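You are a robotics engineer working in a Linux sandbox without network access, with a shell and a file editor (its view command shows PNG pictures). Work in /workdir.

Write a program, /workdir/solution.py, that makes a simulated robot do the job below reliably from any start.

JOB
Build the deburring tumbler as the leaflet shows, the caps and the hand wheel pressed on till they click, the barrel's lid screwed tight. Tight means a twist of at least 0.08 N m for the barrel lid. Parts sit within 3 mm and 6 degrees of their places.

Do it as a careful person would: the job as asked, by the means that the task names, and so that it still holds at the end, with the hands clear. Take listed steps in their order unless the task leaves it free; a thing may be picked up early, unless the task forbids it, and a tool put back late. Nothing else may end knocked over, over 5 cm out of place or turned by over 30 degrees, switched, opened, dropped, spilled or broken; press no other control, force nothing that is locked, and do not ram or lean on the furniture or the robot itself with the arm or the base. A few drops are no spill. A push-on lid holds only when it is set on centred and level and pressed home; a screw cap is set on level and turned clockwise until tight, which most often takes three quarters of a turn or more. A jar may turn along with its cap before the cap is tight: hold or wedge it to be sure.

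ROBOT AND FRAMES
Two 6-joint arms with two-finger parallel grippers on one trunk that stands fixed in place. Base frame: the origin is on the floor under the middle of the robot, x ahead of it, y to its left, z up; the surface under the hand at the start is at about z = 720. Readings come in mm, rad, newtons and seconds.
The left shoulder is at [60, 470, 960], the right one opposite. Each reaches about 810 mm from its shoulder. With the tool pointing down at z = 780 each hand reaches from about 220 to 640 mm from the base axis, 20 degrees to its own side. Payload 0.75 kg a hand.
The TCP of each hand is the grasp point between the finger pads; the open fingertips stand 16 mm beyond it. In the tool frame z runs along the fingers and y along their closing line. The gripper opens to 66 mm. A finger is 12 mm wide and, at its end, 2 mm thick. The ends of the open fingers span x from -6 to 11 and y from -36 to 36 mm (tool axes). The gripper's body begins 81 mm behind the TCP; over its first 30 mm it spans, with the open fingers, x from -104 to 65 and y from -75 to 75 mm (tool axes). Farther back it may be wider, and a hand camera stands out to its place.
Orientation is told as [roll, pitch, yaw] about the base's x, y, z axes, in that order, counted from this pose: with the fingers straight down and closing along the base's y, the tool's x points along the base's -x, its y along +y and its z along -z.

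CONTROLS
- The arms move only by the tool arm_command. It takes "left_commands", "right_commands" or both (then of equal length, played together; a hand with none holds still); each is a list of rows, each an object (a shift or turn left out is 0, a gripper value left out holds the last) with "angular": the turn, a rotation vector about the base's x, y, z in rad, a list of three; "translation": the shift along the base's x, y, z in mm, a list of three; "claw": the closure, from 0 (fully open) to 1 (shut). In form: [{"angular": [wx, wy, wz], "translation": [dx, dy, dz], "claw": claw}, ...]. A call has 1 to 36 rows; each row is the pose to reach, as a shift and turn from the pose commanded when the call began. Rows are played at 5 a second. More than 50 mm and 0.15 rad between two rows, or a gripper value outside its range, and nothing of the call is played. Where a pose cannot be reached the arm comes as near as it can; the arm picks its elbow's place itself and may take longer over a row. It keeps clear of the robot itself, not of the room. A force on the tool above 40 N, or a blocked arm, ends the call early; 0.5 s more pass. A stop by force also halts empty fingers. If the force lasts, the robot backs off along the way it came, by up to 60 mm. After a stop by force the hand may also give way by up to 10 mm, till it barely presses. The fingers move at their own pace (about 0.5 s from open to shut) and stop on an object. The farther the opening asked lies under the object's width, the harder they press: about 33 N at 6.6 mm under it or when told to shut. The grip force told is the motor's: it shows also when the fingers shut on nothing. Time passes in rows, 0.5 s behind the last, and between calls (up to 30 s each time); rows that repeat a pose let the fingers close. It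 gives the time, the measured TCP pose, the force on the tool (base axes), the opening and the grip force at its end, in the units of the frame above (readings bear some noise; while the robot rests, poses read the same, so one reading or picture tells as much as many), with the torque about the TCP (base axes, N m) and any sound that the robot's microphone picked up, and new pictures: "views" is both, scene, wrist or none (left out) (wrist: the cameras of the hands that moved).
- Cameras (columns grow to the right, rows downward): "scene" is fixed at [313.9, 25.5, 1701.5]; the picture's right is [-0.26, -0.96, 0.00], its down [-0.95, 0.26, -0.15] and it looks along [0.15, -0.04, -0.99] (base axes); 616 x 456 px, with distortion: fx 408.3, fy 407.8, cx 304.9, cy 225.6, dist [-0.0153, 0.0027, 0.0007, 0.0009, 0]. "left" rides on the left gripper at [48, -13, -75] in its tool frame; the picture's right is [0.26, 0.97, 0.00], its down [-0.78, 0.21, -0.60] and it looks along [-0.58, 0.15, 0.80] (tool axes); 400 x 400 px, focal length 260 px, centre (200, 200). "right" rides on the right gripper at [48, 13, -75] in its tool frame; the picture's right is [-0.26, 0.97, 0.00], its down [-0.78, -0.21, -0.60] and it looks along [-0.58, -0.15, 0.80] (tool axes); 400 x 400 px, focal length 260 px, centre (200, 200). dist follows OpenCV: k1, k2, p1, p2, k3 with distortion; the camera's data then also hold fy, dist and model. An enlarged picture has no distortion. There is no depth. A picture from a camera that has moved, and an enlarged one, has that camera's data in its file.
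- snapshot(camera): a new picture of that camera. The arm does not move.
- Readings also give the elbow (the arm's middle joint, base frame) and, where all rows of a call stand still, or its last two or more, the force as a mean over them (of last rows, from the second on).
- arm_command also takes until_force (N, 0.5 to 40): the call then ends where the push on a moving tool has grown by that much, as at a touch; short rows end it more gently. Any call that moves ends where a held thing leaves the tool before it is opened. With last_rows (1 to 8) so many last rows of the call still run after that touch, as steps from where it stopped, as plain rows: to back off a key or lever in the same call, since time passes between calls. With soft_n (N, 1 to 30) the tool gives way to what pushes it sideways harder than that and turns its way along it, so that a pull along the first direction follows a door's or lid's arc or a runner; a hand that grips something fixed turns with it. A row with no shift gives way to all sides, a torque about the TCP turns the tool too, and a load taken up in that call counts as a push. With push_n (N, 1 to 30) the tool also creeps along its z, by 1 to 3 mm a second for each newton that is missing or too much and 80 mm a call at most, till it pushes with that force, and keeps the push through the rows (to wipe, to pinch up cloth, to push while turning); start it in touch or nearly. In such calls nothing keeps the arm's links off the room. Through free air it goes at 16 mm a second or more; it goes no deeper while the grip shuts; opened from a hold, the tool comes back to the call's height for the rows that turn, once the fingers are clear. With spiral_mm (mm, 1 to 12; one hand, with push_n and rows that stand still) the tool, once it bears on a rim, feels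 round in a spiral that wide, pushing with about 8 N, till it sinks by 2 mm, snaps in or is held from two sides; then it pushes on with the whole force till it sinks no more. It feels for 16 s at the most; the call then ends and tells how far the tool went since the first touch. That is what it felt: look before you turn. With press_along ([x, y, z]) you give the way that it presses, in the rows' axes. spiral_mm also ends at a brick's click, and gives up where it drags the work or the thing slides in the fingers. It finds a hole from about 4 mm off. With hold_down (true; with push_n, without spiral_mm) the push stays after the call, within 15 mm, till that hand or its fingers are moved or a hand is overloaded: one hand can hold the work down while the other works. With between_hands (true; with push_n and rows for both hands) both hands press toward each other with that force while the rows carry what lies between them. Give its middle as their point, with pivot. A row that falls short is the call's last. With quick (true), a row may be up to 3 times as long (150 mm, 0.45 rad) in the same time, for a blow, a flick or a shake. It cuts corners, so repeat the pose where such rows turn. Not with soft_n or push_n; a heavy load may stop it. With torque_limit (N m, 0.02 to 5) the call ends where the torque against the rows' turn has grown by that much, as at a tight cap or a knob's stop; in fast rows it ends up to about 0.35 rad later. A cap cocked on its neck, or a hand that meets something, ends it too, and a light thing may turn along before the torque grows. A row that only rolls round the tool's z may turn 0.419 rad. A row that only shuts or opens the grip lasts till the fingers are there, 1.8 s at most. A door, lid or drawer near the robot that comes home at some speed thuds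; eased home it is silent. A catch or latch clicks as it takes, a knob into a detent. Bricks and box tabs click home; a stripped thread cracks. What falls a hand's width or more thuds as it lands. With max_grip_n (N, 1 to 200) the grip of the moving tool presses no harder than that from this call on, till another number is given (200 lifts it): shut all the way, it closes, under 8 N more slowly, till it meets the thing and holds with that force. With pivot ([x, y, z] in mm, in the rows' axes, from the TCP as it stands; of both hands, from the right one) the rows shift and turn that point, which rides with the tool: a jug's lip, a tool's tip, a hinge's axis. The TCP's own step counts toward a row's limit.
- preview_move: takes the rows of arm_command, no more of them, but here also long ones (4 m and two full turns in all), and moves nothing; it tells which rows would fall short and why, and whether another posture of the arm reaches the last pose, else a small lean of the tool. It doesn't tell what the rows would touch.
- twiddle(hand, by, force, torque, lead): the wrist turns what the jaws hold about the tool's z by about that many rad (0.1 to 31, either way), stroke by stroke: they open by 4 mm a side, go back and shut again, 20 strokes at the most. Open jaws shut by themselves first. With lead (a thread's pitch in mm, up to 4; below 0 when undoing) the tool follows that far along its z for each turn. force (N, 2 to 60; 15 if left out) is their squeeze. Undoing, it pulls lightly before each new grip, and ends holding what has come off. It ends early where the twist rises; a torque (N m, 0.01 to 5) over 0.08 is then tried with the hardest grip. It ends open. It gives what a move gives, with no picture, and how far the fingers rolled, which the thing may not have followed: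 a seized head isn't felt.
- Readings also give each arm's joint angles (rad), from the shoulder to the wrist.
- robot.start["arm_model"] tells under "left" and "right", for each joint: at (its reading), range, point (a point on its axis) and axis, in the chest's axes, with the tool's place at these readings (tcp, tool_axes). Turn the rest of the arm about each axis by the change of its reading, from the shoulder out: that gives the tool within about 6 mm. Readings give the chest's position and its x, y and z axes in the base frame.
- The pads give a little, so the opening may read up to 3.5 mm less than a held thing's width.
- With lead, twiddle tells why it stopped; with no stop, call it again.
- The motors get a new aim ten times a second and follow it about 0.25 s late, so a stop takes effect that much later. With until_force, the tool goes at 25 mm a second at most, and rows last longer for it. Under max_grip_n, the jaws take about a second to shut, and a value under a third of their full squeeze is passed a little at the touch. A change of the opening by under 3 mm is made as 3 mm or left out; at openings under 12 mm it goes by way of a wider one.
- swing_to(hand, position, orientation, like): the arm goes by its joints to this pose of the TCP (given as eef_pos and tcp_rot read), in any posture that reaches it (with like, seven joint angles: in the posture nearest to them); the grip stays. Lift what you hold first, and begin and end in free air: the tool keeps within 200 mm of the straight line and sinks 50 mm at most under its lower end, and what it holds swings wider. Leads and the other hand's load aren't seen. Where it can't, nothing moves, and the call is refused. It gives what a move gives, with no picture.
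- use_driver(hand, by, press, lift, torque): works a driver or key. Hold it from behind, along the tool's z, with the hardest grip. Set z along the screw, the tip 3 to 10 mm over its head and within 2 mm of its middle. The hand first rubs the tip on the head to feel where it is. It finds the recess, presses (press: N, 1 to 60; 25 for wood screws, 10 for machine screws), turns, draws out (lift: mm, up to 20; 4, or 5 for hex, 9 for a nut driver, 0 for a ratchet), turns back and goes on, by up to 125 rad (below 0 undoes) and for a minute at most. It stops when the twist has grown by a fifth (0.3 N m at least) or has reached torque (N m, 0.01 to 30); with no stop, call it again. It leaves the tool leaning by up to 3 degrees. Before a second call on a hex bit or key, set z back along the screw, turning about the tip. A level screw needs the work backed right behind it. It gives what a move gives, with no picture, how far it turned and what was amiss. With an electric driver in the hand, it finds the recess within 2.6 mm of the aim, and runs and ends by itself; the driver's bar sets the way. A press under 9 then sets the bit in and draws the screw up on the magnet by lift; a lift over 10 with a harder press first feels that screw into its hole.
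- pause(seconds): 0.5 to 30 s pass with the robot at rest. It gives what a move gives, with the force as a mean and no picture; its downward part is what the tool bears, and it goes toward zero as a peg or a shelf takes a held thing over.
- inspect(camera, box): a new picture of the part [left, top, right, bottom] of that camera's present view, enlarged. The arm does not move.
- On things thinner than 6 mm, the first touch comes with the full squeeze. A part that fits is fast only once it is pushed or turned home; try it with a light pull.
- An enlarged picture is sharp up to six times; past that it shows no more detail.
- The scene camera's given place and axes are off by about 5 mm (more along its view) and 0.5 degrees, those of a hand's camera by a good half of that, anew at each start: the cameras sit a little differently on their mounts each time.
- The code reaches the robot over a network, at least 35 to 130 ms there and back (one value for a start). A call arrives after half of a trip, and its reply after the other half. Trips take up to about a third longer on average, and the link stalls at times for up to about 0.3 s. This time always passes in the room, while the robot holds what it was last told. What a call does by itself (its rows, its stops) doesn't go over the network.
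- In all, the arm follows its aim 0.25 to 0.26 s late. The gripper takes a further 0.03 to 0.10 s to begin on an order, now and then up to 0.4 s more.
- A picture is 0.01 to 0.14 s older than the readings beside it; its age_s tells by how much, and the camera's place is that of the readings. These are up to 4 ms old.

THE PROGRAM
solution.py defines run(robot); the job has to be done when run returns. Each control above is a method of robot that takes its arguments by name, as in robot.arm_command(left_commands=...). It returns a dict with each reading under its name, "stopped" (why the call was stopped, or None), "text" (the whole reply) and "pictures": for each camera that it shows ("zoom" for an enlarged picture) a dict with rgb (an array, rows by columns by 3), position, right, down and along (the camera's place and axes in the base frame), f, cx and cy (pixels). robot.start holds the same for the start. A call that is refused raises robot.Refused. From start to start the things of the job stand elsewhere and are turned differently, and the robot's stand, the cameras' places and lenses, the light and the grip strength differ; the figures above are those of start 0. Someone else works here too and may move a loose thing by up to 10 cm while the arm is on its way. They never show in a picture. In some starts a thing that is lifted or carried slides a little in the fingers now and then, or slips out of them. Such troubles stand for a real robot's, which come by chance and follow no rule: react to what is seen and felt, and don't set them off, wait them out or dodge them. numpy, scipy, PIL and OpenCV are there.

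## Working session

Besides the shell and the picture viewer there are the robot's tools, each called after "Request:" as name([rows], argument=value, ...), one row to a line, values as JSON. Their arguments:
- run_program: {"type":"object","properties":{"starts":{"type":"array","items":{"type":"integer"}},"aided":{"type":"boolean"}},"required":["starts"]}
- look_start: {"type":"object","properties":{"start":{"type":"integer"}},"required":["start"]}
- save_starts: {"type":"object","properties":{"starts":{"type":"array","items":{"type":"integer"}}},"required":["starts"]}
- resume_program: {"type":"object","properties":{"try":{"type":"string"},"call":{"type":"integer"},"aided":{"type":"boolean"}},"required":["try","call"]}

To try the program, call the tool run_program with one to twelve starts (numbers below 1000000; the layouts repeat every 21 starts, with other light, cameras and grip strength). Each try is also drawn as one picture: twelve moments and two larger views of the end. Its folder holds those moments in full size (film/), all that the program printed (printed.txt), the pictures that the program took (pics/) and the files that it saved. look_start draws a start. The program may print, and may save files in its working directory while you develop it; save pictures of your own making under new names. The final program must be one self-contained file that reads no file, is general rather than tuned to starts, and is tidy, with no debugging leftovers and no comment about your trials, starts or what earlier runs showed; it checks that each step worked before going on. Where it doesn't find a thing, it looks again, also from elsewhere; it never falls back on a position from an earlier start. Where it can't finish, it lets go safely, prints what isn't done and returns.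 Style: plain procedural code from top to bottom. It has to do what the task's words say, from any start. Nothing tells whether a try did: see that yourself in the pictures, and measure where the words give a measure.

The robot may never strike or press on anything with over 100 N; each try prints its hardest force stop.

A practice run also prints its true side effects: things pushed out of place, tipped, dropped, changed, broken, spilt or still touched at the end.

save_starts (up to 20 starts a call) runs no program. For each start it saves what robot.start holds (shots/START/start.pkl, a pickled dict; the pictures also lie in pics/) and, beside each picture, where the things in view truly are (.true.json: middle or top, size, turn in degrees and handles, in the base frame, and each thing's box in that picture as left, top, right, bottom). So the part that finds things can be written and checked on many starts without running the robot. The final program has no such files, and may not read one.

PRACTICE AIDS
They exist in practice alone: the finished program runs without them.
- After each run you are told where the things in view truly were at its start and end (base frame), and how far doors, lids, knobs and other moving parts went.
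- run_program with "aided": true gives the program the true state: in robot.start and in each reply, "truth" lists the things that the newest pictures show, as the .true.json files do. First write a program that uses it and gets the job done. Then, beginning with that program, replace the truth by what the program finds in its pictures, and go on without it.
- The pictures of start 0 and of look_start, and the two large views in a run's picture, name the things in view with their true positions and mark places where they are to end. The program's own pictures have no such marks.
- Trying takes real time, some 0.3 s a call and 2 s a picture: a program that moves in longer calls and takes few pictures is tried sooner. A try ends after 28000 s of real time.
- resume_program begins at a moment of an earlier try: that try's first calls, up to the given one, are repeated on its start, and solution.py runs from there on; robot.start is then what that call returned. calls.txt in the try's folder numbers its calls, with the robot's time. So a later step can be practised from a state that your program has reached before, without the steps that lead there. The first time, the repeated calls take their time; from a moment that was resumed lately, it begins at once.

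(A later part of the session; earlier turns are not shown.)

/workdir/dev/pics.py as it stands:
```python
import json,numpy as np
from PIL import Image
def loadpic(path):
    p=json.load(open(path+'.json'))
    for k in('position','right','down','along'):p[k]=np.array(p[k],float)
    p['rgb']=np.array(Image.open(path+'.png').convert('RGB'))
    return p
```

```bash
cd /workdir && cat src/g_room.py src/h_planning.py
```

```text
# ---------------------------------------------------------------- keeping clear of things

def cloud(shape):
    """Points all over a shape's surface."""
    if not hasattr(shape, "cloud"):
        points, gap = [], float(np.clip(shape.radius / 12, 3, 9))
        for body in shape.bodies:
            for a, b, c in body[ConvexHull(body).simplices]:
                count = int(max(norm(b - a), norm(c - a), norm(c - b)) / gap) + 1
                u, v = np.nonzero(np.add.outer(np.arange(count + 1), np.arange(count + 1)) <= count)
                points.append(a + np.outer(u, b - a) / count + np.outer(v, c - a) / count)
        points = np.vstack(points)
        shape.cloud = np.vstack([points[np.unique(np.round(points / gap), axis=0, return_index=True)[1]], *shape.bodies])
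    return shape.cloud


def carrier(name):
    while name is not None and name not in HANDS:
        name = S.things[name].parent
    return name


def obstacles(hand, ignore=()):
    """Shape, inverse pose and middle of everything that does not move with this hand."""
    return [(thing.shape, inverse(place(name)), middle(name)) for name, thing in S.things.items()
            if thing.shape and carrier(name) != hand and name not in ignore]


def gap_to(points, things, most=40.0):
    """How near the points come to the things, up to a limit."""
    low, high = points.min(0), points.max(0)
    for shape, back, centre in things:
        if norm(centre - np.clip(centre, low, high)) < shape.radius + most:
            near = points[((points - centre) ** 2).sum(1) < (shape.radius + max(most, 0)) ** 2]
            if len(near):
                local = apply(back, near)
                most = min([most] + [(local @ planes[:, :3].T + planes[:, 3]).max(1).min() for planes in shape.solids])
    return float(most)


def table_top():
    return place("table")[2, 3]


def hand_gaps(tool, width, things):
    """The room around the fingers and around the rest of the hand, in a pose of the tool."""
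    fingers, body = apply(tool, cloud(finger_shape(round(width)))), apply(tool, cloud(HAND))
    return gap_to(fingers, things), min(gap_to(body, things), body[:, 2].min() - table_top())


def load_of(hand):
    return [name for name, thing in S.things.items() if thing.shape and carrier(name) == hand and name != hand
            and name != hand + " fingers"]


def travel(hand, target, claw=None, pace=30.0):
    """Goes to a pose in free air, on the lowest arc that keeps clear of everything."""
    take_aim(hand)
    arm = S.arms[hand]
    goal = joints_for(hand, target, np.zeros(6))
    points = np.vstack([cloud(HAND), cloud(finger_shape(round(arm.width))), cloud(finger_shape(66))]
                       + [apply(inverse(place(hand)) @ place(name), cloud(S.things[name].shape)) for name in load_of(hand)])
    things = obstacles(hand)

    def room(joints):
        moved = apply(forward(arm, joints + arm.offsets), points)
        return min(gap_to(moved, things, 30), moved[:, 2].min() - table_top())

    shares = np.linspace(0, 1, 25)
    onward = np.clip((shares - 0.08) / 0.84, 0, 1)
    needed = np.minimum(22, np.minimum(room(arm.joints) + shares * 100, room(goal) + (1 - shares) * 100) - 3)
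    best = None
    for lift in (0, 0.05, 0.1, 0.16, 0.24, 0.34):
        path = arm.joints + np.outer(onward if lift else shares, goal - arm.joints)
        path[:, 1] -= lift * np.sqrt(np.clip(np.minimum(shares, 1 - shares) / 0.25, 0, 1))
        short = max(need - room(joints) for joints, need in zip(path[1:-1], needed[1:-1]))
        if best is None or short < best[0]:
            best = short, path
        if short <= 0:
            break
    if best[0] > 14:
        raise Trouble(f"the {hand} arm has no free way to {np.round(target[:3, 3])}")
    follow(hand, best[1], pace, claw)


def park(hand):
    side = np.sign(S.arms[hand].shoulder[1])
    travel(hand, pose(S.arms[hand].shoulder + [270, -40 * side, 0], aimed(0, 0)))


def gaze(hand, point, rotation, distance):
    """The tool's pose, with these axes, whose camera looks straight at the point."""
    camera = pose(rotation=rotation) @ S.things[hand + " camera"].local
    return pose(point - camera[:3, 2] * distance - camera[:3, 3], rotation)


def easy_posture(hand, tool, reach=593.0, near=np.zeros(6)):
    """Joints for a pose well within reach, or None."""
    joints = posture(S.arms[hand], tool, near, reach, 0.005)
    return None if joints is None or abs(joints[3]) > 2.2 or joints[2] > 2.62 else joints

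# ---------------------------------------------------------------- choosing a grip

PAD = np.array([3.9, 0.0, 10.0])
LYING = pose(rotation=np.c_[Z, -Y, X])


def kind(name):
    return name.split()[0]


def grips(height, azimuth, tilts, width, frame=np.eye(4), cost=0.0, short=0.0, skews=(0,)):
    """Ways to hold a part, the best first: the tool's pose in the part's frame.

    The pads are at the given height, short of the part's axis by so much.  With a skew the hand comes in askew,
    and the part turns to face the fingers as they close.
    """
    result = []
    for skew in skews:
        for tilt in tilts:
            rotation = aimed(azimuth * DEG, tilt * DEG)
            tool = pose(Z * height - turn(Z * azimuth * DEG) @ X * short - rotation @ PAD, rotation)
            result.append(SimpleNamespace(
                tool=inverse(frame) @ tool, approach=inverse(frame) @ pose(rotation=turn(Z * skew * DEG)) @ tool,
                width=width, opening=min(66, width + 14 + abs(skew) / 3), tilt=tilt,
                cost=cost + abs(tilt - tilts[0]) / 60 + abs(skew) / 8))
    return result


SIDES = {"drive": 1, "idle": 1}
ROUND = ("wheel", "barrel", "lid")
FITTING_GRIPS = {
    "pan": grips(18.5, 180, (10, 0, 20), 57),
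    "block": grips(33, 180, (25, 20, 30), 24),
    "drive": grips(0, 180, (15, 5, 25, 35, 40, 45), 18, LYING) + grips(0, 0, (0, 10, -10), 18, LYING, 1),
    "idle": grips(0, 180, (15, 5, 25, 35, 40, 45), 18, LYING) + grips(0, 0, (0, 10, -10), 18, LYING, 1),
    "cap": grips(9.5, 180, (20, 15, 10, 25), 30),
    "wheel": grips(13, 180, (-25, -20, -30, -15, -35), 40),
    "barrel": grips(62, 180, (65, 60, 70, 75), 56),
    "lid": grips(9, 180, (45, 50, 40), 33)}
MOVING_GRIPS = {
    "pan": grips(18.5, 180, (10, 0, 20, 30, 40), 57),
    "block": grips(36, 180, (20, 10, 0, 30, 40, 50), 24) + grips(27, 90, (20, 10, 0, 30, 40, 50), 16)
    + grips(40, 180, (50, 58), 24, cost=1.5, short=3, skews=(0, 12, -12, 24, -24))
    + grips(29, 90, (48, 55), 16, cost=1.5, short=5, skews=(0, 12, -12, 24, -24)),
    "cap": grips(9.5, 180, (10, 0, 20, 30, 40), 30) + grips(9.5, 90, (10, 0, 20, 30, 40), 22),
    "wheel": grips(13, 180, (10, 0, 20, 30, 40), 40),
    "barrel": grips(70, 180, (40, 30, 20, 50, 60, 65), 56) + grips(76, 180, (65, 60, 70), 56, cost=1.5, short=4)
    + grips(78, 180, (65, 70), 56, cost=3, short=10),
    "lid": grips(9, 180, (10, 0, 20, 30, 40), 33)}


def symmetries(hand, name, frame):
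    """Turns about its axis that leave a part as it is; of a standing round part, those that face the arm."""
    angles = np.array([0, np.pi][:SIDES.get(kind(name), 2)])
    if kind(name) in ROUND and frame[2, 2] > 0.7:
        angles = bearing(hand, frame[:3, 3]) - heading(-frame[:3, 0]) + np.arange(-6, 7) * 15 * DEG
    return [pose(rotation=turn(Z * angle)) for angle in angles]


def backed(tool, distance):
    return shifted(tool, -tool[:3, 2] * distance)


def strain(hand, tool):
    """How awkward it is for the arm to come to a pose and to lift from it; infinite if it cannot."""
    joints, postures = np.zeros(6), []
    for at in (backed(tool, 40), tool, shifted(tool, Z * 40)):
        joints = easy_posture(hand, at, near=joints)
        if joints is None:
            return np.inf
        postures.append(joints)
    span = norm(apply(tool, S.arms[hand].wrist) - S.arms[hand].shoulder)
    stretch = max(0, span - 560) / 30 + max(0, postures[1][1] - 1.1) * 15
    return 0.4 * abs(postures[1][3]) + np.ptp(postures, axis=0)[3] + 0.25 * abs(joints[5]) + stretch


def crowding(hand, name, tool, opening):
    """How near the hand comes to other things at a grip and on the way in; infinite if too near."""
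    things = obstacles(hand, [name] + [other + part for other in HANDS for part in ("", " fingers")])
    fingers, body = np.min([hand_gaps(backed(tool, back), opening, things) for back in (0, 20, 40)], axis=0)
    return np.inf if fingers < 1 or body < 5 else 4 / fingers + 10 / body


def easiest(hand, name, frame, tool, opening):
    """The effort of a grip on a part in the given pose, and which of the part's like sides to take."""
    options = [(strain(hand, frame @ change @ tool), change) for change in symmetries(hand, name, frame)]
    best = np.inf, None
    for effort, change in sorted(options, key=lambda option: option[0]):
        if effort < best[0]:
            effort += crowding(hand, name, frame @ change @ tool, opening)
            best = min(best, (effort, change), key=lambda option: option[0])
    return best


def choose(hands, name, start, goal, choices):
    """The best way to take a part from one pose to another with one grip, or None."""
    best = None
    for hand in hands:
        for grip in choices:
            effort, taken = easiest(hand, name, start, grip.approach, grip.opening)
            effort += grip.cost
            if effort < (best.effort if best else np.inf):
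                more, put = easiest(hand, name, goal, grip.tool, grip.width + 5)
                if effort + more < (best.effort if best else np.inf):
                    best = SimpleNamespace(effort=effort + more, hand=hand, grip=grip, taken=taken, goal=goal @ put)
    return best


def free_spots(name):
    """Poses on the table between the base and the robot with room around them, the best first."""
    things = obstacles("", [name] + [hand + part for hand in HANDS for part in ("", " fingers")])
    spots = []
    for x in range(-90, 211, 30):
        for y in (-120, -140) if x < 120 else (-120, -80, -40, 0):
            frame = place("base") @ pose([x, y, 0])
            room = gap_to(apply(frame, cloud(S.things[name].shape)), things)
            if room > 12:
                spots.append((-room + abs(x) / 30, frame))
    return [frame for _, frame in sorted(spots, key=lambda spot: spot[0])]


def choose_detour(hand, name, goal):
    """The best way to put a part where the hand can take it on to its goal, or None."""
    best, found = None, 0
    for spot in free_spots(name):
        for yaw in (0, 25, -25, 50, -50) if kind(name) not in ROUND else (0,):
            stage = spot @ pose(rotation=turn(Z * yaw * DEG))
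            onward = choose([hand], name, stage, goal, FITTING_GRIPS[kind(name)])
            plan = onward and choose(HANDS, name, place(name), stage, MOVING_GRIPS[kind(name)])
            if plan:
                plan.effort += onward.effort
                found += 1
                best = plan if best is None or plan.effort < best.effort else best
        if found >= 8:
            break
    return best
```

```bash
cd /workdir && cat src/i_handling.py src/j_fitting.py dev/dev.py exp/common.py exp/e5.py tools/build.py
```

```text
# ---------------------------------------------------------------- picking up and putting down

def look(camera, names, zoom=False):
    """Takes a picture and fits the named things in it.  Gives each one's share of edges found."""
    view = snapshot(camera)
    if camera in HANDS:
        observe(view, camera + " fingers")
    return {name: observe(view, name) for name in names}


def take(name, plan):
    """Picks a part up, after a last look at it."""
    hand, grip = plan.hand, plan.grip
    relabel(name, plan.taken)
    travel(hand, backed(place(name) @ grip.approach, 40), claw=0.0)
    loosen(name, spread([2, 2, 0], [0, 0, 3]))
    look(hand, [name])
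    set_claw(hand, grip.opening)
    move(hand, backed(place(name) @ grip.approach, 28))
    move(hand, place(name) @ grip.approach, 10)
    trim(hand, place(name) @ grip.approach)
    look(hand, [name])
    set_claw(hand, 0)
    hold(hand, name, grip)
    move(hand, shifted(place(hand), Z * 30))
    look(hand, [name])


def let_go(hand, name, parent, opening):
    """Opens the fingers, backs away and looks at the part."""
    relax(hand)
    set_claw(hand, opening)
    adopt(name, parent)
    move(hand, backed(place(hand), 35))
    loosen(name, spread(1, 1.5))


def put_down(name, plan):
    """Stands a held part on the table."""
    hand, goal = plan.hand, tool_for(name, plan.goal)
    travel(hand, shifted(goal, Z * 25))
    move(hand, shifted(goal, Z * 4), 10)
    trim(hand, shifted(goal, Z * 4), 2.0)
    move(hand, shifted(goal, Z * -1), 3)
    press(hand, [shifted(goal, Z * -2)], -2 * Z, place(name)[:3, 3])
    let_go(hand, name, "table", plan.grip.opening)
    local = S.things[name].local
    settle(name, "table", pose(local[:3, 3] * [1, 1, 0], turn_onto(local[:3, 2], Z) @ local[:3, :3]),
           spread([1.5, 1.5, 0.03], [0.03, 0.03, 2.5]))
    look(hand, [name])


def fetch(name, goal):
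    """Takes a part in the right hand with a grip that reaches its goal, moving it nearer first if need be."""
    plan = choose(["right"], name, place(name), goal, FITTING_GRIPS[kind(name)])
    if plan is None or plan.effort > 4:
        detour = choose_detour("right", name, goal) if kind(name) in MOVING_GRIPS else None
        if detour and (plan is None or detour.effort < plan.effort + 2):
            if detour.hand != "right":
                park("right")
            take(name, detour)
            put_down(name, detour)
            if detour.hand != "right":
                park(detour.hand)
            plan = choose(["right"], name, place(name), goal, FITTING_GRIPS[kind(name)])
    if plan is None:
        raise Trouble(f"no grip takes the {name} to its place")
    take(name, plan)
    return plan


def hold(hand, name, grip):
    """The part now rides in the hand, centred and squared by the fingers."""
    adopt(name, hand)
    thing, ideal = S.things[name], inverse(grip.tool)
    spot = apply(grip.tool, PAD)
    rotation = turn(Y * turn_vector(thing.local[:3, :3] @ ideal[:3, :3].T)[1]) @ ideal[:3, :3]
    thing.local = pose(apply(thing.local, spot) * [1, 0, 1] - rotation @ spot, rotation)
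    about_pads = lever(thing.local, PAD)
    rows = np.zeros((6, len(S.covariance)))
    rows[:, thing.slot] = np.linalg.inv(about_pads) @ np.diag([1, 0, 1, 0, 1, 0]) @ about_pads
    rewrite(name, rows)
    shake(name, spread([0.4, 0.2, 0.4], [0.4, 0.7, 0.4]))


def shake(name, sigma):
    """A held part may have moved by this much about the pads, in the tool's axes."""
    thing = S.things[name]
    root = np.linalg.inv(lever(thing.local, PAD)) * sigma
    S.covariance[thing.slot, thing.slot] += root @ root.T


def tool_for(name, goal):
    """The pose of the hand that brings its part to the goal."""
    return goal @ inverse(S.things[name].local)


def calibrate(hand):
    """Learns the arm's and its camera's errors from several views of the base."""
    centre = apply(place("base"), [0, 0, 20])
    for azimuth, spin, distance in ((0, 0, 270), (0.5, 0, 215), (-0.5, 0, 215), (0, 0.3, 200)):
        for tilt in np.arange(0, 0.8, 0.1):
            tool = gaze(hand, centre, aimed(bearing(hand, centre) + azimuth, tilt, spin), distance)
            if easy_posture(hand, tool, 580) is not None and min(hand_gaps(tool, 66, obstacles(hand))) > 25:
                travel(hand, tool)
                look(hand, ["base"])
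                break

# ---------------------------------------------------------------- fitting parts
# A part is lowered leaning and a little beside its place, so that one edge dips in.  It is then slid along till
# that edge meets its wall, where the rest follows.  Shifts, leans (degrees) and forces are in the base's axes.

def posed(name, goal, shift, lean=(0, 0)):
    """The tool's pose that holds a part so far from its goal, with its top leaning toward x and y."""
    rotation = turn(np.array([-lean[1], lean[0], 0]) * DEG)
    return tool_for(name, place("base") @ pose(goal[:3, 3] + shift, rotation @ goal[:3, :3]))


def offset(name, goal):
    return (inverse(place("base")) @ place(name))[:3, 3] - goal[:3, 3]


def hover(name, goal, shift, lean, way=Z):
    """Brings a held part to just before its place, and looks at both."""
    travel("right", posed(name, goal, shift + way * 22, lean))
    move("right", posed(name, goal, shift + way * 3, lean))
    look("right", ["base", name])
    trim("right", posed(name, goal, shift, lean), 1.2)
    say("hover", offset(name, goal))


def guide(name, goal, shift, lean=(0, 0), force=(0, 0, 0)):
    """Leads a held part on while pushing it.  Gives how far it then is from its goal."""
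    press("right", [posed(name, goal, shift, lean)], place("base")[:3, :3] @ force, place(name)[:3, 3])
    say("guide", shift, force, "->", offset(name, goal), place("base")[:3, :3].T @ S.readings["right_contact_force"])
    return offset(name, goal)


def sink(name, goal, side, lean):
    """Sinks the pan or a block into its hollow.  Tells whether it went in."""
    lean = np.array([-lean[0], side * lean[1]])
    hover(name, goal, np.array([2.5, -2.5 * side, 15]), lean)
    guide(name, goal, [2.5, -2.5 * side, 9], lean)
    guide(name, goal, [2.5, -2.5 * side, 8], lean, [0, 0, -3])
    guide(name, goal, [-2, 1.5 * side, 7], lean, [-1, 2.5 * side, -3.5])
    if guide(name, goal, [-1, side, 3], lean / 2, [0, side, -3.5])[2] > 7:
        return False
    return guide(name, goal, [0, 0, -1], force=[0, 0, -5])[2] < 3.5


def lay_roller(name, goal):
    lean = np.array([-2, 0])
    hover(name, goal, np.array([2.0, 0, 19]), lean)
    guide(name, goal, [2, 0, 7], lean)
    guide(name, goal, [2, 0, 6], lean, [0, 0, -2])
    guide(name, goal, [-1.5, 0, 5], lean, [0, 0, -2])
    return guide(name, goal, [0, 0, -1], force=[0, 0, -3])[2] < 3


def click_cap(name, goal, side):
    lean = np.array([5, 3 * side])
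    hover(name, goal, np.array([2.0, 2.0 * side, 13]), lean)
    guide(name, goal, [2, 2 * side, 7.5], lean)
    guide(name, goal, [2, 2 * side, 6.5], lean, [0, 0, -2.5])
    guide(name, goal, [2, -1.5 * side, 5.5], lean, [0, -2 * side, -2.5])
    guide(name, goal, [2, 0, 2], lean * [1, 0], [0, 0, -2.5])
    guide(name, goal, [-2.5, 0, 1], lean * [1, 0], [-1, 0, -2.5])
    guide(name, goal, [0, 0, -1], force=[0, 0, -4])
    look("right", [name])
    say(true(name))
    for force in (8, 14, 20, 26):
        guide(name, goal, [0, 0, -1 - force / 20], force=[0, 0, -force])
        if "click" in S.readings["text"]:
            return True
    return False
"""development harness: loads the sources, records calls"""
import glob,sys,pickle,json,time,os
sys.path[:0]=['/workdir/dev','/workdir/tools']
from PIL import Image
import rec
np.set_printoptions(linewidth=200,suppress=True,precision=2)
BT=pose([491,-110,720],turn([0,0,-135*DEG]))
LOG=open('dev.txt','w') if '/runs/' in os.getcwd() else sys.stdout
def say(*a): print(f'[{getattr(S.robot,"n",0)}]',*a,file=LOG,flush=True)
def fmt(d): return str(np.r_[d[:3],d[3:]/DEG].round(2))
def overlay(view,items,blockers=(),k=2,gam=.8,col=(255,0,255),crop=None):
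    im=cv2.resize((255*(np.clip(view.image,0,255)/255)**gam).astype(np.uint8),None,fx=k,fy=k,interpolation=cv2.INTER_CUBIC)
    A=[]
    for it in items:
        if isinstance(it,str): sh,pl,bl=S.things[it].shape,place(it),in_the_way(view,it)
        else: (sh,pl),bl=it,list(blockers)
        P=visible_edges(view,sh,pl,bl)[0]
        for u in project(view,P):
            cv2.circle(im,tuple(np.round(((u+.5)*k-.5)*16).astype(int)),8,col,-1,cv2.LINE_AA,4);A.append(u*k)
    if crop and A:
        A=np.array(A);lo=np.maximum(A.min(0)-crop,0).astype(int);hi=(A.max(0)+crop).astype(int);im=im[lo[1]:hi[1],lo[0]:hi[0]]
    return im
def shot(view,names,tag='',k=2):
    view.place=place(view.camera+' camera')
    Image.fromarray(overlay(view,names,k=k)).save(f'o{S.robot.n:04d}{tag}.jpg',quality=88)
def from_truth(truth):
    """puts the parts where the truth says"""
    kinds={'chip pan':'pan','bearing block':'block','drive roller':'drive','idle roller':'idle','tumbler barrel':'barrel','bearing cap':'cap','hand wheel':'wheel','barrel lid':'lid','tumbler base':'base'}
    n={}
    for t in truth:
        k=kinds.get(t['name'])
        if not k: continue
        n[k]=n.get(k,0)+1;name=f'{k} {n[k]}' if k in('block','cap') else k
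        c=np.array(t['centre']);R=turn(Z*t['yaw']*DEG)
        if k in('drive','idle'):
            a=turn(Z*(t['yaw']+90)*DEG)@X
            if a@BT[:3,0]<0:a=-a
            T=pose(c-a*(11 if k=='drive' else 0)-TABLE*Z,np.c_[Z,np.cross(a,Z),a]);sg=spread([.3,.6,.6],[.6,.1,.1])
        else: T=pose([c[0],c[1],0],R);sg=spread([.5,.5,.03],[.03,.03,.5])
        settle(name,'table',T,sg,SHAPES[k])
    for t in truth:
        if t['name']=='leaflet' and t['size'][0]>400:
            R=turn(Z*t['yaw']*DEG);settle('leaflet','table',pose(np.r_[t['centre'][:2],0]-R@Y*96.5,R),spread(1,.1),LEAFLET)
    if 'leaflet' not in S.things: settle('leaflet','table',pose(apply(BT,[10,200,0])-TABLE*Z,BT[:3,:3]),spread(1,.1),LEAFLET)
    a,b=S.things['drive'].local,S.things['idle'].local;c=(a[:3,3]+b[:3,3])/2
    settle('rest','table',pose([c[0],c[1],0],turn(Z*heading(a[:3,2]))),spread(1,.1),REST)
def checkpoint(tag):
    d={k:v for k,v in S.__dict__.items() if k!='robot'}
    for v in S.lenses.values(): v.maps={}
    pickle.dump((S.robot.n,d),open(f'cp_{tag}.pkl','wb'));say('checkpoint',tag)
def restore(robot,path):
    n,d=pickle.load(open(path,'rb'));S.__dict__.update(d);S.robot=robot;robot.n=n
    for name,t in S.things.items():
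        k=name.split()[0]
        if k in SHAPES and t.shape: t.shape=SHAPES[k]
_observe=observe
def observe(view,name,*a,**k):
    c=view.camera+' camera';A=place(name);rel=inverse(place(c))@A;sd=np.sqrt(np.diag(doubt(name,c)))
    sh=_observe(view,name,*a,**k)
    if 'fingers' not in name or (sh or 0)<.7: say('  obs',view.camera,int(view.focal),name,sh and round(sh,2),fmt(difference(place(name),place(c)@rel)),'sd',fmt(sd))
    view.seen=getattr(view,'seen',[])+[name]
    if '/runs/' in os.getcwd():
        if not hasattr(view,'n'): view.n=S.robot.n
        view.place=place(c);Image.fromarray(overlay(view,view.seen,k=2 if view.camera!='scene' else 2)).save(f'o{view.n:04d}.jpg',quality=85)
    return sh
def st(hand,T=None):
    r=S.readings
    return f"{hand} "+(fmt(difference(place(hand),T)) if T is not None else '')+f" F{r[hand+'_contact_force']} w{r[hand+'_grip_width']} g{r[hand+'_grip_force']} t{r['clock']}"
def extra(r): return [l for l in r['text'].split('\n') if not l.startswith(('left_','right_','clock','chest','truth','right joints','left joints')) and l.strip()]
def inbase(name): return fmt(difference(inverse(place('base'))@place(name),np.eye(4)))

_command=command
def command(aims,claw=None,**o):
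    r=_command(aims,claw,**o)
    e=extra(r)
    if e or r['stopped']: say('   !!',r['stopped'],e)
    return r
def true(name):
    """the truth of the nearest thing, in the base's frame"""
    t=S.readings.get('truth') or []
    c=middle(name);b=[x for x in t if x['name']=='tumbler base']
    if not t: return ''
    x=min(t,key=lambda x:norm(np.array(x['centre'])-c))
    B=pose(np.array(b[0]['centre'])-10*Z,turn(Z*b[0]['yaw']*DEG)) if b else place('base')
    return f"TRUE {x['name']} {apply(inverse(B),x['centre']).round(1)} yaw {x['yaw']} tilt {x['tilt']} "+(f"base {b[0]['centre']} {b[0]['yaw']}" if b else '')
def begin(robot):
    set_up(robot);from_truth(robot.start['truth'])
    if 'base' not in S.things: settle('base','table',shifted(BT,-TABLE*Z),spread([.5,.5,.03],[.03,.03,.5]),BASE)
    for h in HANDS: park(h)
    v=close_up('scene',apply(place('base'),corners([-280,-170,0],[260,170,0])))
    for n in ['base']+[n for n in S.things if n.split()[0] in SHAPES and n!='base']: observe(v,n)
    calibrate('left');park('left');calibrate('right')
    for h in HANDS: say('offsets',S.arms[h].offsets/DEG,S.things[h+' camera'].local[:3,3])
def attempt(n,goal,fn,opening,*a):
    plan=fetch(n,place('base')@goal);say('====',n,st('right'),plan.grip.tilt)
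    goal=inverse(place('base'))@plan.goal
    for k in range(3):
        ok=fn(n,goal,*a);look('right',[]);say('result',ok,true(n))
        if ok: break
        relax('right');move('right',shifted(place('right'),Z*15))
    let_go('right',n,'base',opening)
    if ok: settle(n,'base',goal,spread([.4,.4,.5],.5))
    look('right',['base',n]);say(inbase(n),true(n))
def run(robot):
    robot=rec.Rec(robot);begin(robot)
    attempt('pan',pose([0,0,10]),sink,66,-1,(1.5,2.5))
    bl=sorted([n for n in S.things if kind(n)=='block'],key=lambda n:-place(n)[:3,3]@place('base')[:3,1])
    for n,(x,y) in zip(bl,SOCKETS[::-1]): attempt(n,pose([x,y,10]),sink,30,np.sign(y),(6,4.5))
    checkpoint('blocks')
    attempt('drive',pose([0,-21,47.5])@LYING,lay_roller,26)
    attempt('idle',pose([0,21,47.5])@LYING,lay_roller,26)
    checkpoint('rollers')
    for k,(x,y) in enumerate(SOCKETS): attempt(f'cap {k+1}',pose([x,y,47]),click_cap,36,-np.sign(y))
    checkpoint('caps')
import sys,glob
s=''.join(open(f).read() for f in sorted(glob.glob('/workdir/src/*.py')))
if len(sys.argv)>1: s+='\n'+open('/workdir/dev/dev.py').read()+'\n'+''.join(open(f).read()+'\n' for f in sys.argv[1:])
compile(s,'solution.py','exec')
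open('/workdir/solution.py','w').write(s)
```

```bash
cd /workdir && ls runs/ && ls runs/016_start3 | tr '\n' ' ' && grep -v " obs " runs/016_start3/dev.txt | tail -n 120
```

```text
002_start0
003_start0
004_start1
004_start19
005_start1
006_start0
006_start10
006_start4
007_start4
008_start1
009_start1
010_start2
010_start7
011_start1
012_start1
013_start1
014_start3
015_start3
016_start3
calls.txt cp_blocks.pkl cp_rollers.pkl dev.txt film film.png log.pkl o0005.jpg o0007.jpg o0009.jpg o0011.jpg o0013.jpg o0016.jpg o0018.jpg o0020.jpg o0022.jpg o0024.jpg o0029.jpg o0032.jpg o0035.jpg o0043.jpg o0047.jpg o0049.jpg o0058.jpg o0061.jpg o0064.jpg o0071.jpg o0075.jpg o0078.jpg o0083.jpg o0086.jpg o0094.jpg o0097.jpg o0102.jpg o0105.jpg o0108.jpg o0115.jpg o0119.jpg o0122.jpg o0129.jpg o0132.jpg o0141.jpg o0144.jpg o0152.jpg o0155.jpg o0158.jpg o0164.jpg o0168.jpg o0171.jpg o0176.jpg o0179.jpg o0187.jpg o0190.jpg o0197.jpg o0200.jpg o0203.jpg o0210.jpg o0214.jpg o0216.jpg o0220.jpg o0223.jpg o0226.jpg o0234.jpg o0239.jpg o0244.jpg o0249.jpg o0256.jpg o0260.jpg o0262.jpg o0266.jpg o0269.jpg o0272.jpg o0279.jpg o0284.jpg o0289.jpg o0294.jpg o0299.jpg o0305.jpg o0307.jpg o0312.jpg o0315.jpg o0318.jpg o0325.jpg o0330.jpg pics printed.txt solution.py [22] offsets [-1.41  1.87 -3.81  0.77  5.43 -5.91] [ 51.26 -13.54 -79.1 ]
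[22] offsets [-0.62  0.47 -0.06  0.97  0.44 -4.68] [ 43.49  11.65 -75.92]
[32] ==== pan right  F[3.3, 4.4, -5.7] w55.9 g28.0 t46.9 10
[37] hover [ 2.92  2.3  14.23]
[38] guide [2.5, 2.5, 9] (0, 0, 0) -> [1.12 2.04 9.91] [11.03 -1.4   2.1 ]
[39] guide [2.5, 2.5, 8] [0, 0, -3] -> [-0.58  2.23  8.38] [-0.5   0.21  5.7 ]
[40] guide [-2, -1.5, 7] [-1, -2.5, -3.5] -> [-0.21 -0.38  1.92] [11.24  2.91  2.2 ]
[41] guide [-1, -1, 3] [0, -1, -3.5] -> [ 0.27 -0.41  0.43] [-16.76   1.6   -4.8 ]
[42] guide [0, 0, -1] [0, 0, -5] -> [-0.54 -0.35 -0.57] [-15.49   0.33  -0.3 ]
[43] result True TRUE chip pan [ 0.7 -0.7 20. ] yaw -135.0 tilt 0 base [491.0, -110.0, 730.0] -135.0
[47] [-0.01 -0.29  9.04  0.05  0.13  0.16] TRUE chip pan [ 0.7 -0.7 20. ] yaw -135.0 tilt 0 base [491.0, -110.0, 730.0] -135.0
[61] ==== block 3 right  F[2.4, 4.4, -5.8] w23.2 g28.3 t78.0 30
[65] hover [ 2.69  2.8  15.55]
[66] guide [2.5, np.float64(2.5), 9] (0, 0, 0) -> [ 2.6   2.24 10.63] [ 0.57 -0.28  7.2 ]
[67] guide [2.5, np.float64(2.5), 8] [0, 0, -3] -> [ 0.82  2.17 10.37] [-0.71 -0.85 11.5 ]
[68] guide [-2, np.float64(-1.5), 7] [-1, np.float64(-2.5), -3.5] -> [-1.25 -0.67  5.03] [7.92 2.42 5.  ]
[69] guide [-1, np.float64(-1.0), 3] [0, np.float64(-1.0), -3.5] -> [-0.81 -0.5   4.02] [-10.89   1.82  -4.5 ]
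[70] guide [0, 0, -1] [0, 0, -5] -> [ 0.08 -0.44  0.68] [-11.17   1.11  -2.8 ]
[71] result True TRUE bearing block [ 70.7 -21.2  33. ] yaw -135.0 tilt 2 base [491.0, -110.0, 730.0] -135.0
[75] [ 71.97 -21.06   9.73   0.24  -0.09   0.06] TRUE bearing block [ 72.1 -21.2  33. ] yaw -135.0 tilt 0 base [491.0, -110.0, 730.0] -135.0
[105] ==== block 2 right  F[1.6, 0.8, -6.6] w23.2 g27.9 t139.4 20
[109] hover [ 3.03 -3.04 14.5 ]
[110] guide [2.5, np.float64(-2.5), 9] (0, 0, 0) -> [ 1.53 -2.74  9.64] [-2.19 -0.07  5.6 ]
[111] guide [2.5, np.float64(-2.5), 8] [0, 0, -3] -> [ 1.   -2.78  9.41] [-2.05  0.78 10.9 ]
[112] guide [-2, np.float64(1.5), 7] [-1, np.float64(2.5), -3.5] -> [-0.72  0.15  4.29] [11.82 -4.86  4.4 ]
[113] guide [-1, np.float64(1.0), 3] [0, np.float64(1.0), -3.5] -> [-0.08  0.33  1.75] [-11.6    0.54  -5.6 ]
[114] guide [0, 0, -1] [0, 0, -5] -> [-0.2  -0.03 -0.35] [-12.31   2.1   -3.2 ]
[115] result True TRUE bearing block [71.4 20.5 33. ] yaw -135.0 tilt 1 base [491.0, -110.0, 730.0] -135.0
[119] [72.09 20.83 10.12  0.2   0.05 -0.08] TRUE bearing block [71.4 20.5 33. ] yaw -135.0 tilt 0 base [491.0, -110.0, 730.0] -135.0
[155] ==== block 4 right  F[0.8, -0.1, -6.3] w23.2 g27.9 t204.7 25
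[158] hover [ 2.9   1.27 15.58]
[159] guide [2.5, np.float64(2.5), 9] (0, 0, 0) -> [1.16 1.61 9.72] [-7.42 -0.37  7.  ]
[160] guide [2.5, np.float64(2.5), 8] [0, 0, -3] -> [0.77 1.67 9.59] [-5.94 -0.01 11.9 ]
[161] guide [-2, np.float64(-1.5), 7] [-1, np.float64(-2.5), -3.5] -> [ 0.04 -0.03  3.96] [16.75  3.36  5.2 ]
[162] guide [-1, np.float64(-1.0), 3] [0, np.float64(-1.0), -3.5] -> [0.25 0.3  0.78] [-17.68   2.51  -2.1 ]
[163] guide [0, 0, -1] [0, 0, -5] -> [ 0.69  0.1  -0.1 ] [-14.5    0.18   1.  ]
[164] result True TRUE bearing block [-72.1 -21.2  33. ] yaw -135.0 tilt 1 base [491.0, -110.0, 730.0] -135.0
[168] [-71.98 -21.09   9.94   0.23  -0.     0.05] TRUE bearing block [-72.1 -21.2  33. ] yaw -135.0 tilt 0 base [491.0, -110.0, 730.0] -135.0
[200] ==== block 1 right  F[2.5, 3.6, -5.5] w23.2 g28.2 t266.8 25
[204] hover [ 2.58 -3.15 13.92]
[205] guide [2.5, np.float64(-2.5), 9] (0, 0, 0) -> [ 2.09 -3.16  9.57] [0.56 0.14 6.2 ]
[206] guide [2.5, np.float64(-2.5), 8] [0, 0, -3] -> [ 1.71 -3.09  9.37] [ 7.5  -1.82 10.5 ]
[207] guide [-2, np.float64(1.5), 7] [-1, np.float64(2.5), -3.5] -> [0.88 0.32 2.09] [19.6  -5.39  5.4 ]
[208] guide [-1, np.float64(1.0), 3] [0, np.float64(1.0), -3.5] -> [0.93 0.4  0.33] [-17.61   1.01  -2.3 ]
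[209] guide [0, 0, -1] [0, 0, -5] -> [ 1.05  0.5  -0.41] [-14.93   2.15   1.2 ]
[210] result True TRUE bearing block [-72.1  21.2  33. ] yaw -135.0 tilt 0 base [491.0, -110.0, 730.0] -135.0
[214] [-72.09  20.96  10.11   0.13  -0.13  -0.  ] TRUE bearing block [-72.8  20.5  33. ] yaw -135.0 tilt 0 base [491.0, -110.0, 730.0] -135.0
[214] checkpoint blocks
[223] ==== drive right  F[1.2, 0.4, -7.1] w17.1 g27.9 t294.5 15
[229] hover [ 1.79 -0.73 19.99]
[230] guide [2, 0, 7] (0, 0, 0) -> [2.01 0.02 8.07] [-0.35 -0.78  5.1 ]
[231] guide [2, 0, 6] [0, 0, -2] -> [ 2.71 -0.1   4.87] [-1.2  -0.21  7.5 ]
[232] guide [-1.5, 0, 5] [0, 0, -2] -> [-0.07 -0.13  5.15] [12.09 -0.18  6.1 ]
[233] guide [0, 0, -1] [0, 0, -3] -> [-1.76 -0.44  4.72] [-9.41  0.19  3.5 ]
[234] result False TRUE drive roller [  9.9 -21.2  53. ] yaw 162.0 tilt 86 base [491.0, -110.0, 730.0] -135.0
[239] hover [ 3.04 -0.41 19.91]
[240] guide [2, 0, 7] (0, 0, 0) -> [ 1.26 -0.3   7.66] [ 1.63 -0.77  4.8 ]
[241] guide [2, 0, 6] [0, 0, -2] -> [ 2.16 -0.08  4.86] [3.04 0.22 6.5 ]
[242] guide [-1.5, 0, 5] [0, 0, -2] -> [-1.21 -0.11  4.68] [10.89 -0.68  5.2 ]
[243] guide [0, 0, -1] [0, 0, -3] -> [-1.22 -0.1   4.49] [-10.89   0.54   2.9 ]
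[244] result False TRUE drive roller [  9.9 -21.2  53. ] yaw 160.0 tilt 86 base [491.0, -110.0, 730.0] -135.0
[251] hover [ 2.19  0.62 18.19]
[252] guide [2, 0, 7] (0, 0, 0) -> [ 0.91 -0.35  7.98] [ 5.87 -0.2   3.2 ]
[253] guide [2, 0, 6] [0, 0, -2] -> [-0.53 -0.68  7.04] [-1.49  0.07  4.7 ]
[254] guide [-1.5, 0, 5] [0, 0, -2] -> [-0.73 -0.67  4.41] [11.74 -0.67  4.6 ]
[255] guide [0, 0, -1] [0, 0, -3] -> [ 1.16 -0.33 -0.54] [-11.24   0.46   0.4 ]
[256] result True TRUE drive roller [ 11.3 -21.2  47. ] yaw 135.0 tilt 90 base [491.0, -110.0, 730.0] -135.0
[260] [   0.29  -21.2    47.1  -126.81   -0.24 -127.53] TRUE drive roller [ 11.3 -21.2  47. ] yaw 135.0 tilt 90 base [491.0, -110.0, 730.0] -135.0
[269] ==== idle right  F[1.5, 1.1, -6.6] w17.1 g26.9 t348.8 15
[274] hover [ 2.77 -0.15 18.29]
[275] guide [2, 0, 7] (0, 0, 0) -> [ 3.76 -0.26  7.3 ] [ 4.88 -1.05  5.3 ]
[276] guide [2, 0, 6] [0, 0, -2] -> [ 2.44 -0.26  5.18] [ 3.61 -1.19  6.4 ]
[277] guide [-1.5, 0, 5] [0, 0, -2] -> [-0.51  0.14  5.1 ] [12.66 -1.59  5.6 ]
[278] guide [0, 0, -1] [0, 0, -3] -> [-0.88  0.12  4.71] [-9.9   0.96  2.6 ]
[279] result False TRUE idle roller [-0.7 20.5 53. ] yaw 163.0 tilt 86 base [491.0, -110.0, 730.0] -135.0
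[284] hover [ 3.52  0.05 20.03]
[285] guide [2, 0, 7] (0, 0, 0) -> [1.41 0.24 7.38] [-2.76  1.2   3.8 ]
[286] guide [2, 0, 6] [0, 0, -2] -> [ 1.82 -0.42  5.31] [ 0.28 -0.14  4.6 ]
[287] guide [-1.5, 0, 5] [0, 0, -2] -> [-0.42  0.02  4.78] [11.32 -1.95  7.4 ]
[288] guide [0, 0, -1] [0, 0, -3] -> [-1.16 -0.03  4.56] [-11.25   1.6    2.  ]
[289] result False TRUE idle roller [-1.4 21.2 53. ] yaw 161.0 tilt 86 base [491.0, -110.0, 730.0] -135.0
[294] hover [ 3.39  0.18 20.04]
[295] guide [2, 0, 7] (0, 0, 0) -> [1.97 0.23 7.2 ] [-2.12 -0.43  4.2 ]
[296] guide [2, 0, 6] [0, 0, -2] -> [ 2.02 -0.25  5.28] [-1.7  -0.57  5.3 ]
[297] guide [-1.5, 0, 5] [0, 0, -2] -> [-1.05 -0.16  4.43] [10.61 -1.67  5.8 ]
[298] guide [0, 0, -1] [0, 0, -3] -> [-1.   -0.13  4.22] [-11.25   1.03   3.  ]
[299] result False TRUE idle roller [-0.7 20.5 53. ] yaw 160.0 tilt 86 base [491.0, -110.0, 730.0] -135.0
[305] [   1.79   21.04   63.89 -126.92    0.12 -127.48] TRUE idle roller [ 1.4 21.2 53. ] yaw 150.0 tilt 86 base [491.0, -110.0, 730.0] -135.0
[305] checkpoint rollers
[315] ==== cap 1 right  F[4.7, 5.2, -6.1] w29.3 g28.2 t407.6 25
[318] hover [ 2.42 -2.76 12.89]
[319] guide [2, np.float64(-2.0), 7.5] (0, 0, 0) -> [ 1.1  -1.52 12.49] [ 8.06 -1.11  9.2 ]
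[320] guide [2, np.float64(-2.0), 6.5] [0, 0, -2.5] -> [ 0.23 -0.29 12.7 ] [ 7.49 -0.4  13.8 ]
[321] guide [2, np.float64(1.5), 5.5] [0, np.float64(2.0), -2.5] -> [-0.34  6.89 11.89] [12.81 -3.28 10.8 ]
[322] guide [2, 0, 2] [0, 0, -2.5] -> [-0.38  8.67 12.14] [11.1  -1.03 12.5 ]
[323] guide [-2.5, 0, 1] [-1, 0, -2.5] -> [-5.54  9.31 11.86] [11.52 -0.6  14.2 ]
[324] guide [0, 0, -1] [0, 0, -4] -> [-5.19  7.57 11.45] [ 8.06  0.45 15.  ]
[325] TRUE bearing cap [-77.8  28.3  61. ] yaw 44.0 tilt 9 base [491.0, -110.0, 730.0] -135.0
[326] guide [0, 0, -1.4] [0, 0, -8] -> [-4.9   7.04 11.04] [ 2.75  0.37 20.7 ]
[327] guide [0, 0, -1.7] [0, 0, -14] -> [-4.18  6.36 10.55] [ 3.03  0.65 26.7 ]
[328] guide [0, 0, -2.0] [0, 0, -20] -> [ 14.42  -1.13 -30.48] [-13.73   1.66  15.3 ]
[329] guide [0, 0, -2.3] [0, 0, -26] -> [ 14.31  -1.08 -30.58] [-4.11  0.7  20.7 ]
[330] result False TRUE bearing block [-71.4  20.5  34. ] yaw -136.0 tilt 5 base [491.0, -110.0, 730.0] -135.0
```

View /workdir/start0/pics/000_scene.png

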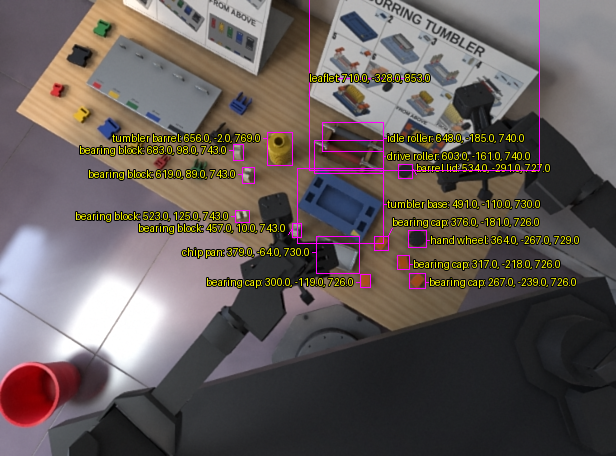

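```bash
cd /workdir && cat tools/mont.py && ls runs/016_start3/pics | tr '\n' ' ' | tail -c 1500; echo; cat runs/016_start3/printed.txt | tail -n 30; ls runs/016_start3/film
```

```text
import sys
from PIL import Image, ImageDraw
def mont(files,out,cols=3,scale=1.0,labels=None):
    ims=[Image.open(f).convert('RGB') if isinstance(f,str) else Image.fromarray(f) for f in files]
    ims=[i.resize((int(i.width*scale),int(i.height*scale)),Image.LANCZOS) for i in ims]
    w=max(i.width for i in ims);h=max(i.height for i in ims)
    rows=(len(ims)+cols-1)//cols
    M=Image.new('RGB',(w*cols,h*rows))
    d=ImageDraw.Draw(M)
    for k,i in enumerate(ims):
        M.paste(i,((k%cols)*w,(k//cols)*h))
        lab=labels[k] if labels else (files[k].split('/')[-1] if isinstance(files[k],str) else str(k))
        d.text(((k%cols)*w+2,(k//cols)*h+2),lab,fill=(255,255,0))
    M.save(out)
if __name__=='__main__':
    mont(sys.argv[4:],sys.argv[1],int(sys.argv[2]),float(sys.argv[3]))
eft.png 117_right.json 117_right.png 122_right.json 122_right.png 126_right.json 126_right.png 129_right.json 129_right.png 138_right.json 138_right.png 142_right.json 142_right.png 146_left.json 146_left.png 153_left.json 153_left.png 156_left.json 156_left.png 167_left.json 167_left.png 170_right.json 170_right.png 179_right.json 179_right.png 182_right.json 182_right.png 186_right.json 186_right.png 193_right.json 193_right.png 197_right.json 197_right.png 201_left.json 201_left.png 206_left.json 206_left.png 209_left.json 209_left.png 218_left.json 218_left.png 222_right.json 222_right.png 229_right.json 229_right.png 232_right.json 232_right.png 235_right.json 235_right.png 243_right.json 243_right.png 247_right.json 247_right.png 250_right.json 250_right.png 254_right.json 254_right.png 257_right.json 257_right.png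 260_right.json 260_right.png 269_right.json 269_right.png 274_right.json 274_right.png 280_right.json 280_right.png 285_right.json 285_right.png 292_right.json 292_right.png 297_right.json 297_right.png 299_right.json 299_right.png 303_right.json 303_right.png 306_right.json 306_right.png 309_right.json 309_right.png 317_right.json 317_right.png 322_right.json 322_right.png 327_right.json 327_right.png 333_right.json 333_right.png 338_right.json 338_right.png 344_right.json 344_right.png 347_right.json 347_right.png 352_right.json 352_right.png 355_right.json 355_right.png 358_right.json 358_right.png 366_right.json 366_right.png 371_right.json 371_right.png 
Traceback (most recent call last):
  File "solution.py", line 1403, in run
    for k,(x,y) in enumerate(SOCKETS): attempt(f'cap {k+1}',pose([x,y,47]),click_cap,36,-np.sign(y))
                                       ~~~~~~~^^^^^^^^^^^^^^^^^^^^^^^^^^^^^^^^^^^^^^^^^^^^^^^^^^^^^^
  File "solution.py", line 1390, in attempt
    relax('right');move('right',shifted(place('right'),Z*15))
    ~~~~~^^^^^^^^^
  File "solution.py", line 844, in relax
    command({hand: [arm.joints + slack(arm.joints)[0]] * 2})
    ~~~~~~~^^^^^^^^^^^^^^^^^^^^^^^^^^^^^^^^^^^^^^^^^^^^^^^^^
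  File "solution.py", line 1362, in command
    r=_command(aims,claw,**o)
  File "solution.py", line 762, in command
    reply = take_readings(S.robot.arm_command(**options))
                          ~~~~~~~~~~~~~~~~~~~^^^^^^^^^^^
  File "/workdir/dev/rec.py", line 14, in call
    r=fn(**kw); s._log(name,kw,r); return r
Refused: row 1 steps farther than a row can; nothing moved
00_0s.png
01_27s.png
02_50s.png
03_68s.png
04_94s.png
05_123s.png
06_155s.png
07_196s.png
08_245s.png
09_288s.png
10_358s.png
11_432s.png
```

View /workdir/runs/016_start3/o0234.jpg

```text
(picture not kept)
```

View /workdir/runs/016_start3/o0305.jpg

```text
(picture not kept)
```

```bash
cd /workdir && python3 tools/mont.py v/m.jpg 2 0.9 runs/016_start3/o0312.jpg runs/016_start3/o0315.jpg runs/016_start3/o0318.jpg runs/016_start3/o0325.jpg && sed -n '/^\[30[5-9]\]/,$p' runs/016_start3/dev.txt | grep " obs " ; cat dev/rec.py dev/load.py
```

```text
[305]   obs right 259 base 0.96 [-0.02 -0.32  0.22 -0.05  0.02  0.02] sd [0.73 0.74 0.6  0.25 0.24 0.24]
[305]   obs right 259 idle 0.38 [-0. -0.  0. -0.  0.  0.] sd [1.08 1.07 1.08 1.54 1.54 1.51]
[307]   obs right 259 cap 1 0.84 [ 1.75  2.71 -0.29  0.05 -0.02  0.15] sd [2.17 2.2  0.8  0.29 0.29 3.05]
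[312]   obs right 259 cap 1 0.72 [ 0.16  0.06 -0.21  0.    0.05  0.09] sd [0.75 0.55 0.66 0.28 0.28 0.89]
[315]   obs right 259 cap 1 0.6 [-0.11 -0.02 -0.01  0.02 -0.09  0.  ] sd [0.65 0.22 0.57 0.4  0.75 0.41]
[318]   obs right 259 base 0.89 [-0.4  -1.09 -0.11 -0.16  0.02  0.04] sd [0.84 0.88 0.79 0.26 0.26 0.26]
[318]   obs right 259 cap 1 0.18 [-0. -0.  0.  0. -0. -0.] sd [0.42 0.33 0.33 0.55 0.57 0.39]
[325]   obs right 259 cap 1 0.2 [-0. -0.  0. -0.  0.  0.] sd [0.4  0.32 0.36 0.56 0.57 0.39]
"""development only: records every call and reply"""
import pickle,time,numpy as np
class Rec:
    def __init__(s,robot):
        s._r=robot; s.start=robot.start; s.Refused=robot.Refused; s.n=0; s.f=open('log.pkl','wb'); s._log('start',{},robot.start)
    def _log(s,name,kw,r):
        q={k:v for k,v in r.items() if k!='pictures'}
        q['pictures']={c:{k:v for k,v in p.items() if k!='rgb'} for c,p in r.get('pictures',{}).items()}
        pickle.dump((s.n,name,kw,q),s.f); s.f.flush()
    def __getattr__(s,name):
        fn=getattr(s._r,name)
        def call(**kw):
            s.n+=1
            r=fn(**kw); s._log(name,kw,r); return r
        return call
def load(d):
    out=[]
    with open(d+'/log.pkl','rb') as f:
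        while True:
            try: out.append(pickle.load(f))
            except EOFError: return out
import glob
for _f in sorted(glob.glob('/workdir/src/*.py'))+['/workdir/dev/dev.py']: exec(compile(open(_f).read(),_f,'exec'))
from pics import loadpic
from mont import mont
S.balance={k:np.ones(3,np.float32) for k in('left','right','scene')}
S.robot=None
def runpics(d):
    L=rec.load(d);fs=sorted(glob.glob(d+'/pics/*.png'));groups={}
    for f in fs: groups.setdefault(f.split('/')[-1].split('_')[0],[]).append(f[:-4])
    groups=[groups[k] for k in sorted(groups,key=int)]
    i=0;state={}
    for n,name,kw,r in L:
        state=dict(state,**{k:v for k,v in r.items() if k!='pictures'})
        if r['pictures']:
            for c in r['pictures']:
                f=[f for f in groups[i] if f.endswith(c)][0]
                yield n,(kw['camera'] if c=='zoom' else c),c=='zoom',f,state
            i+=1
```

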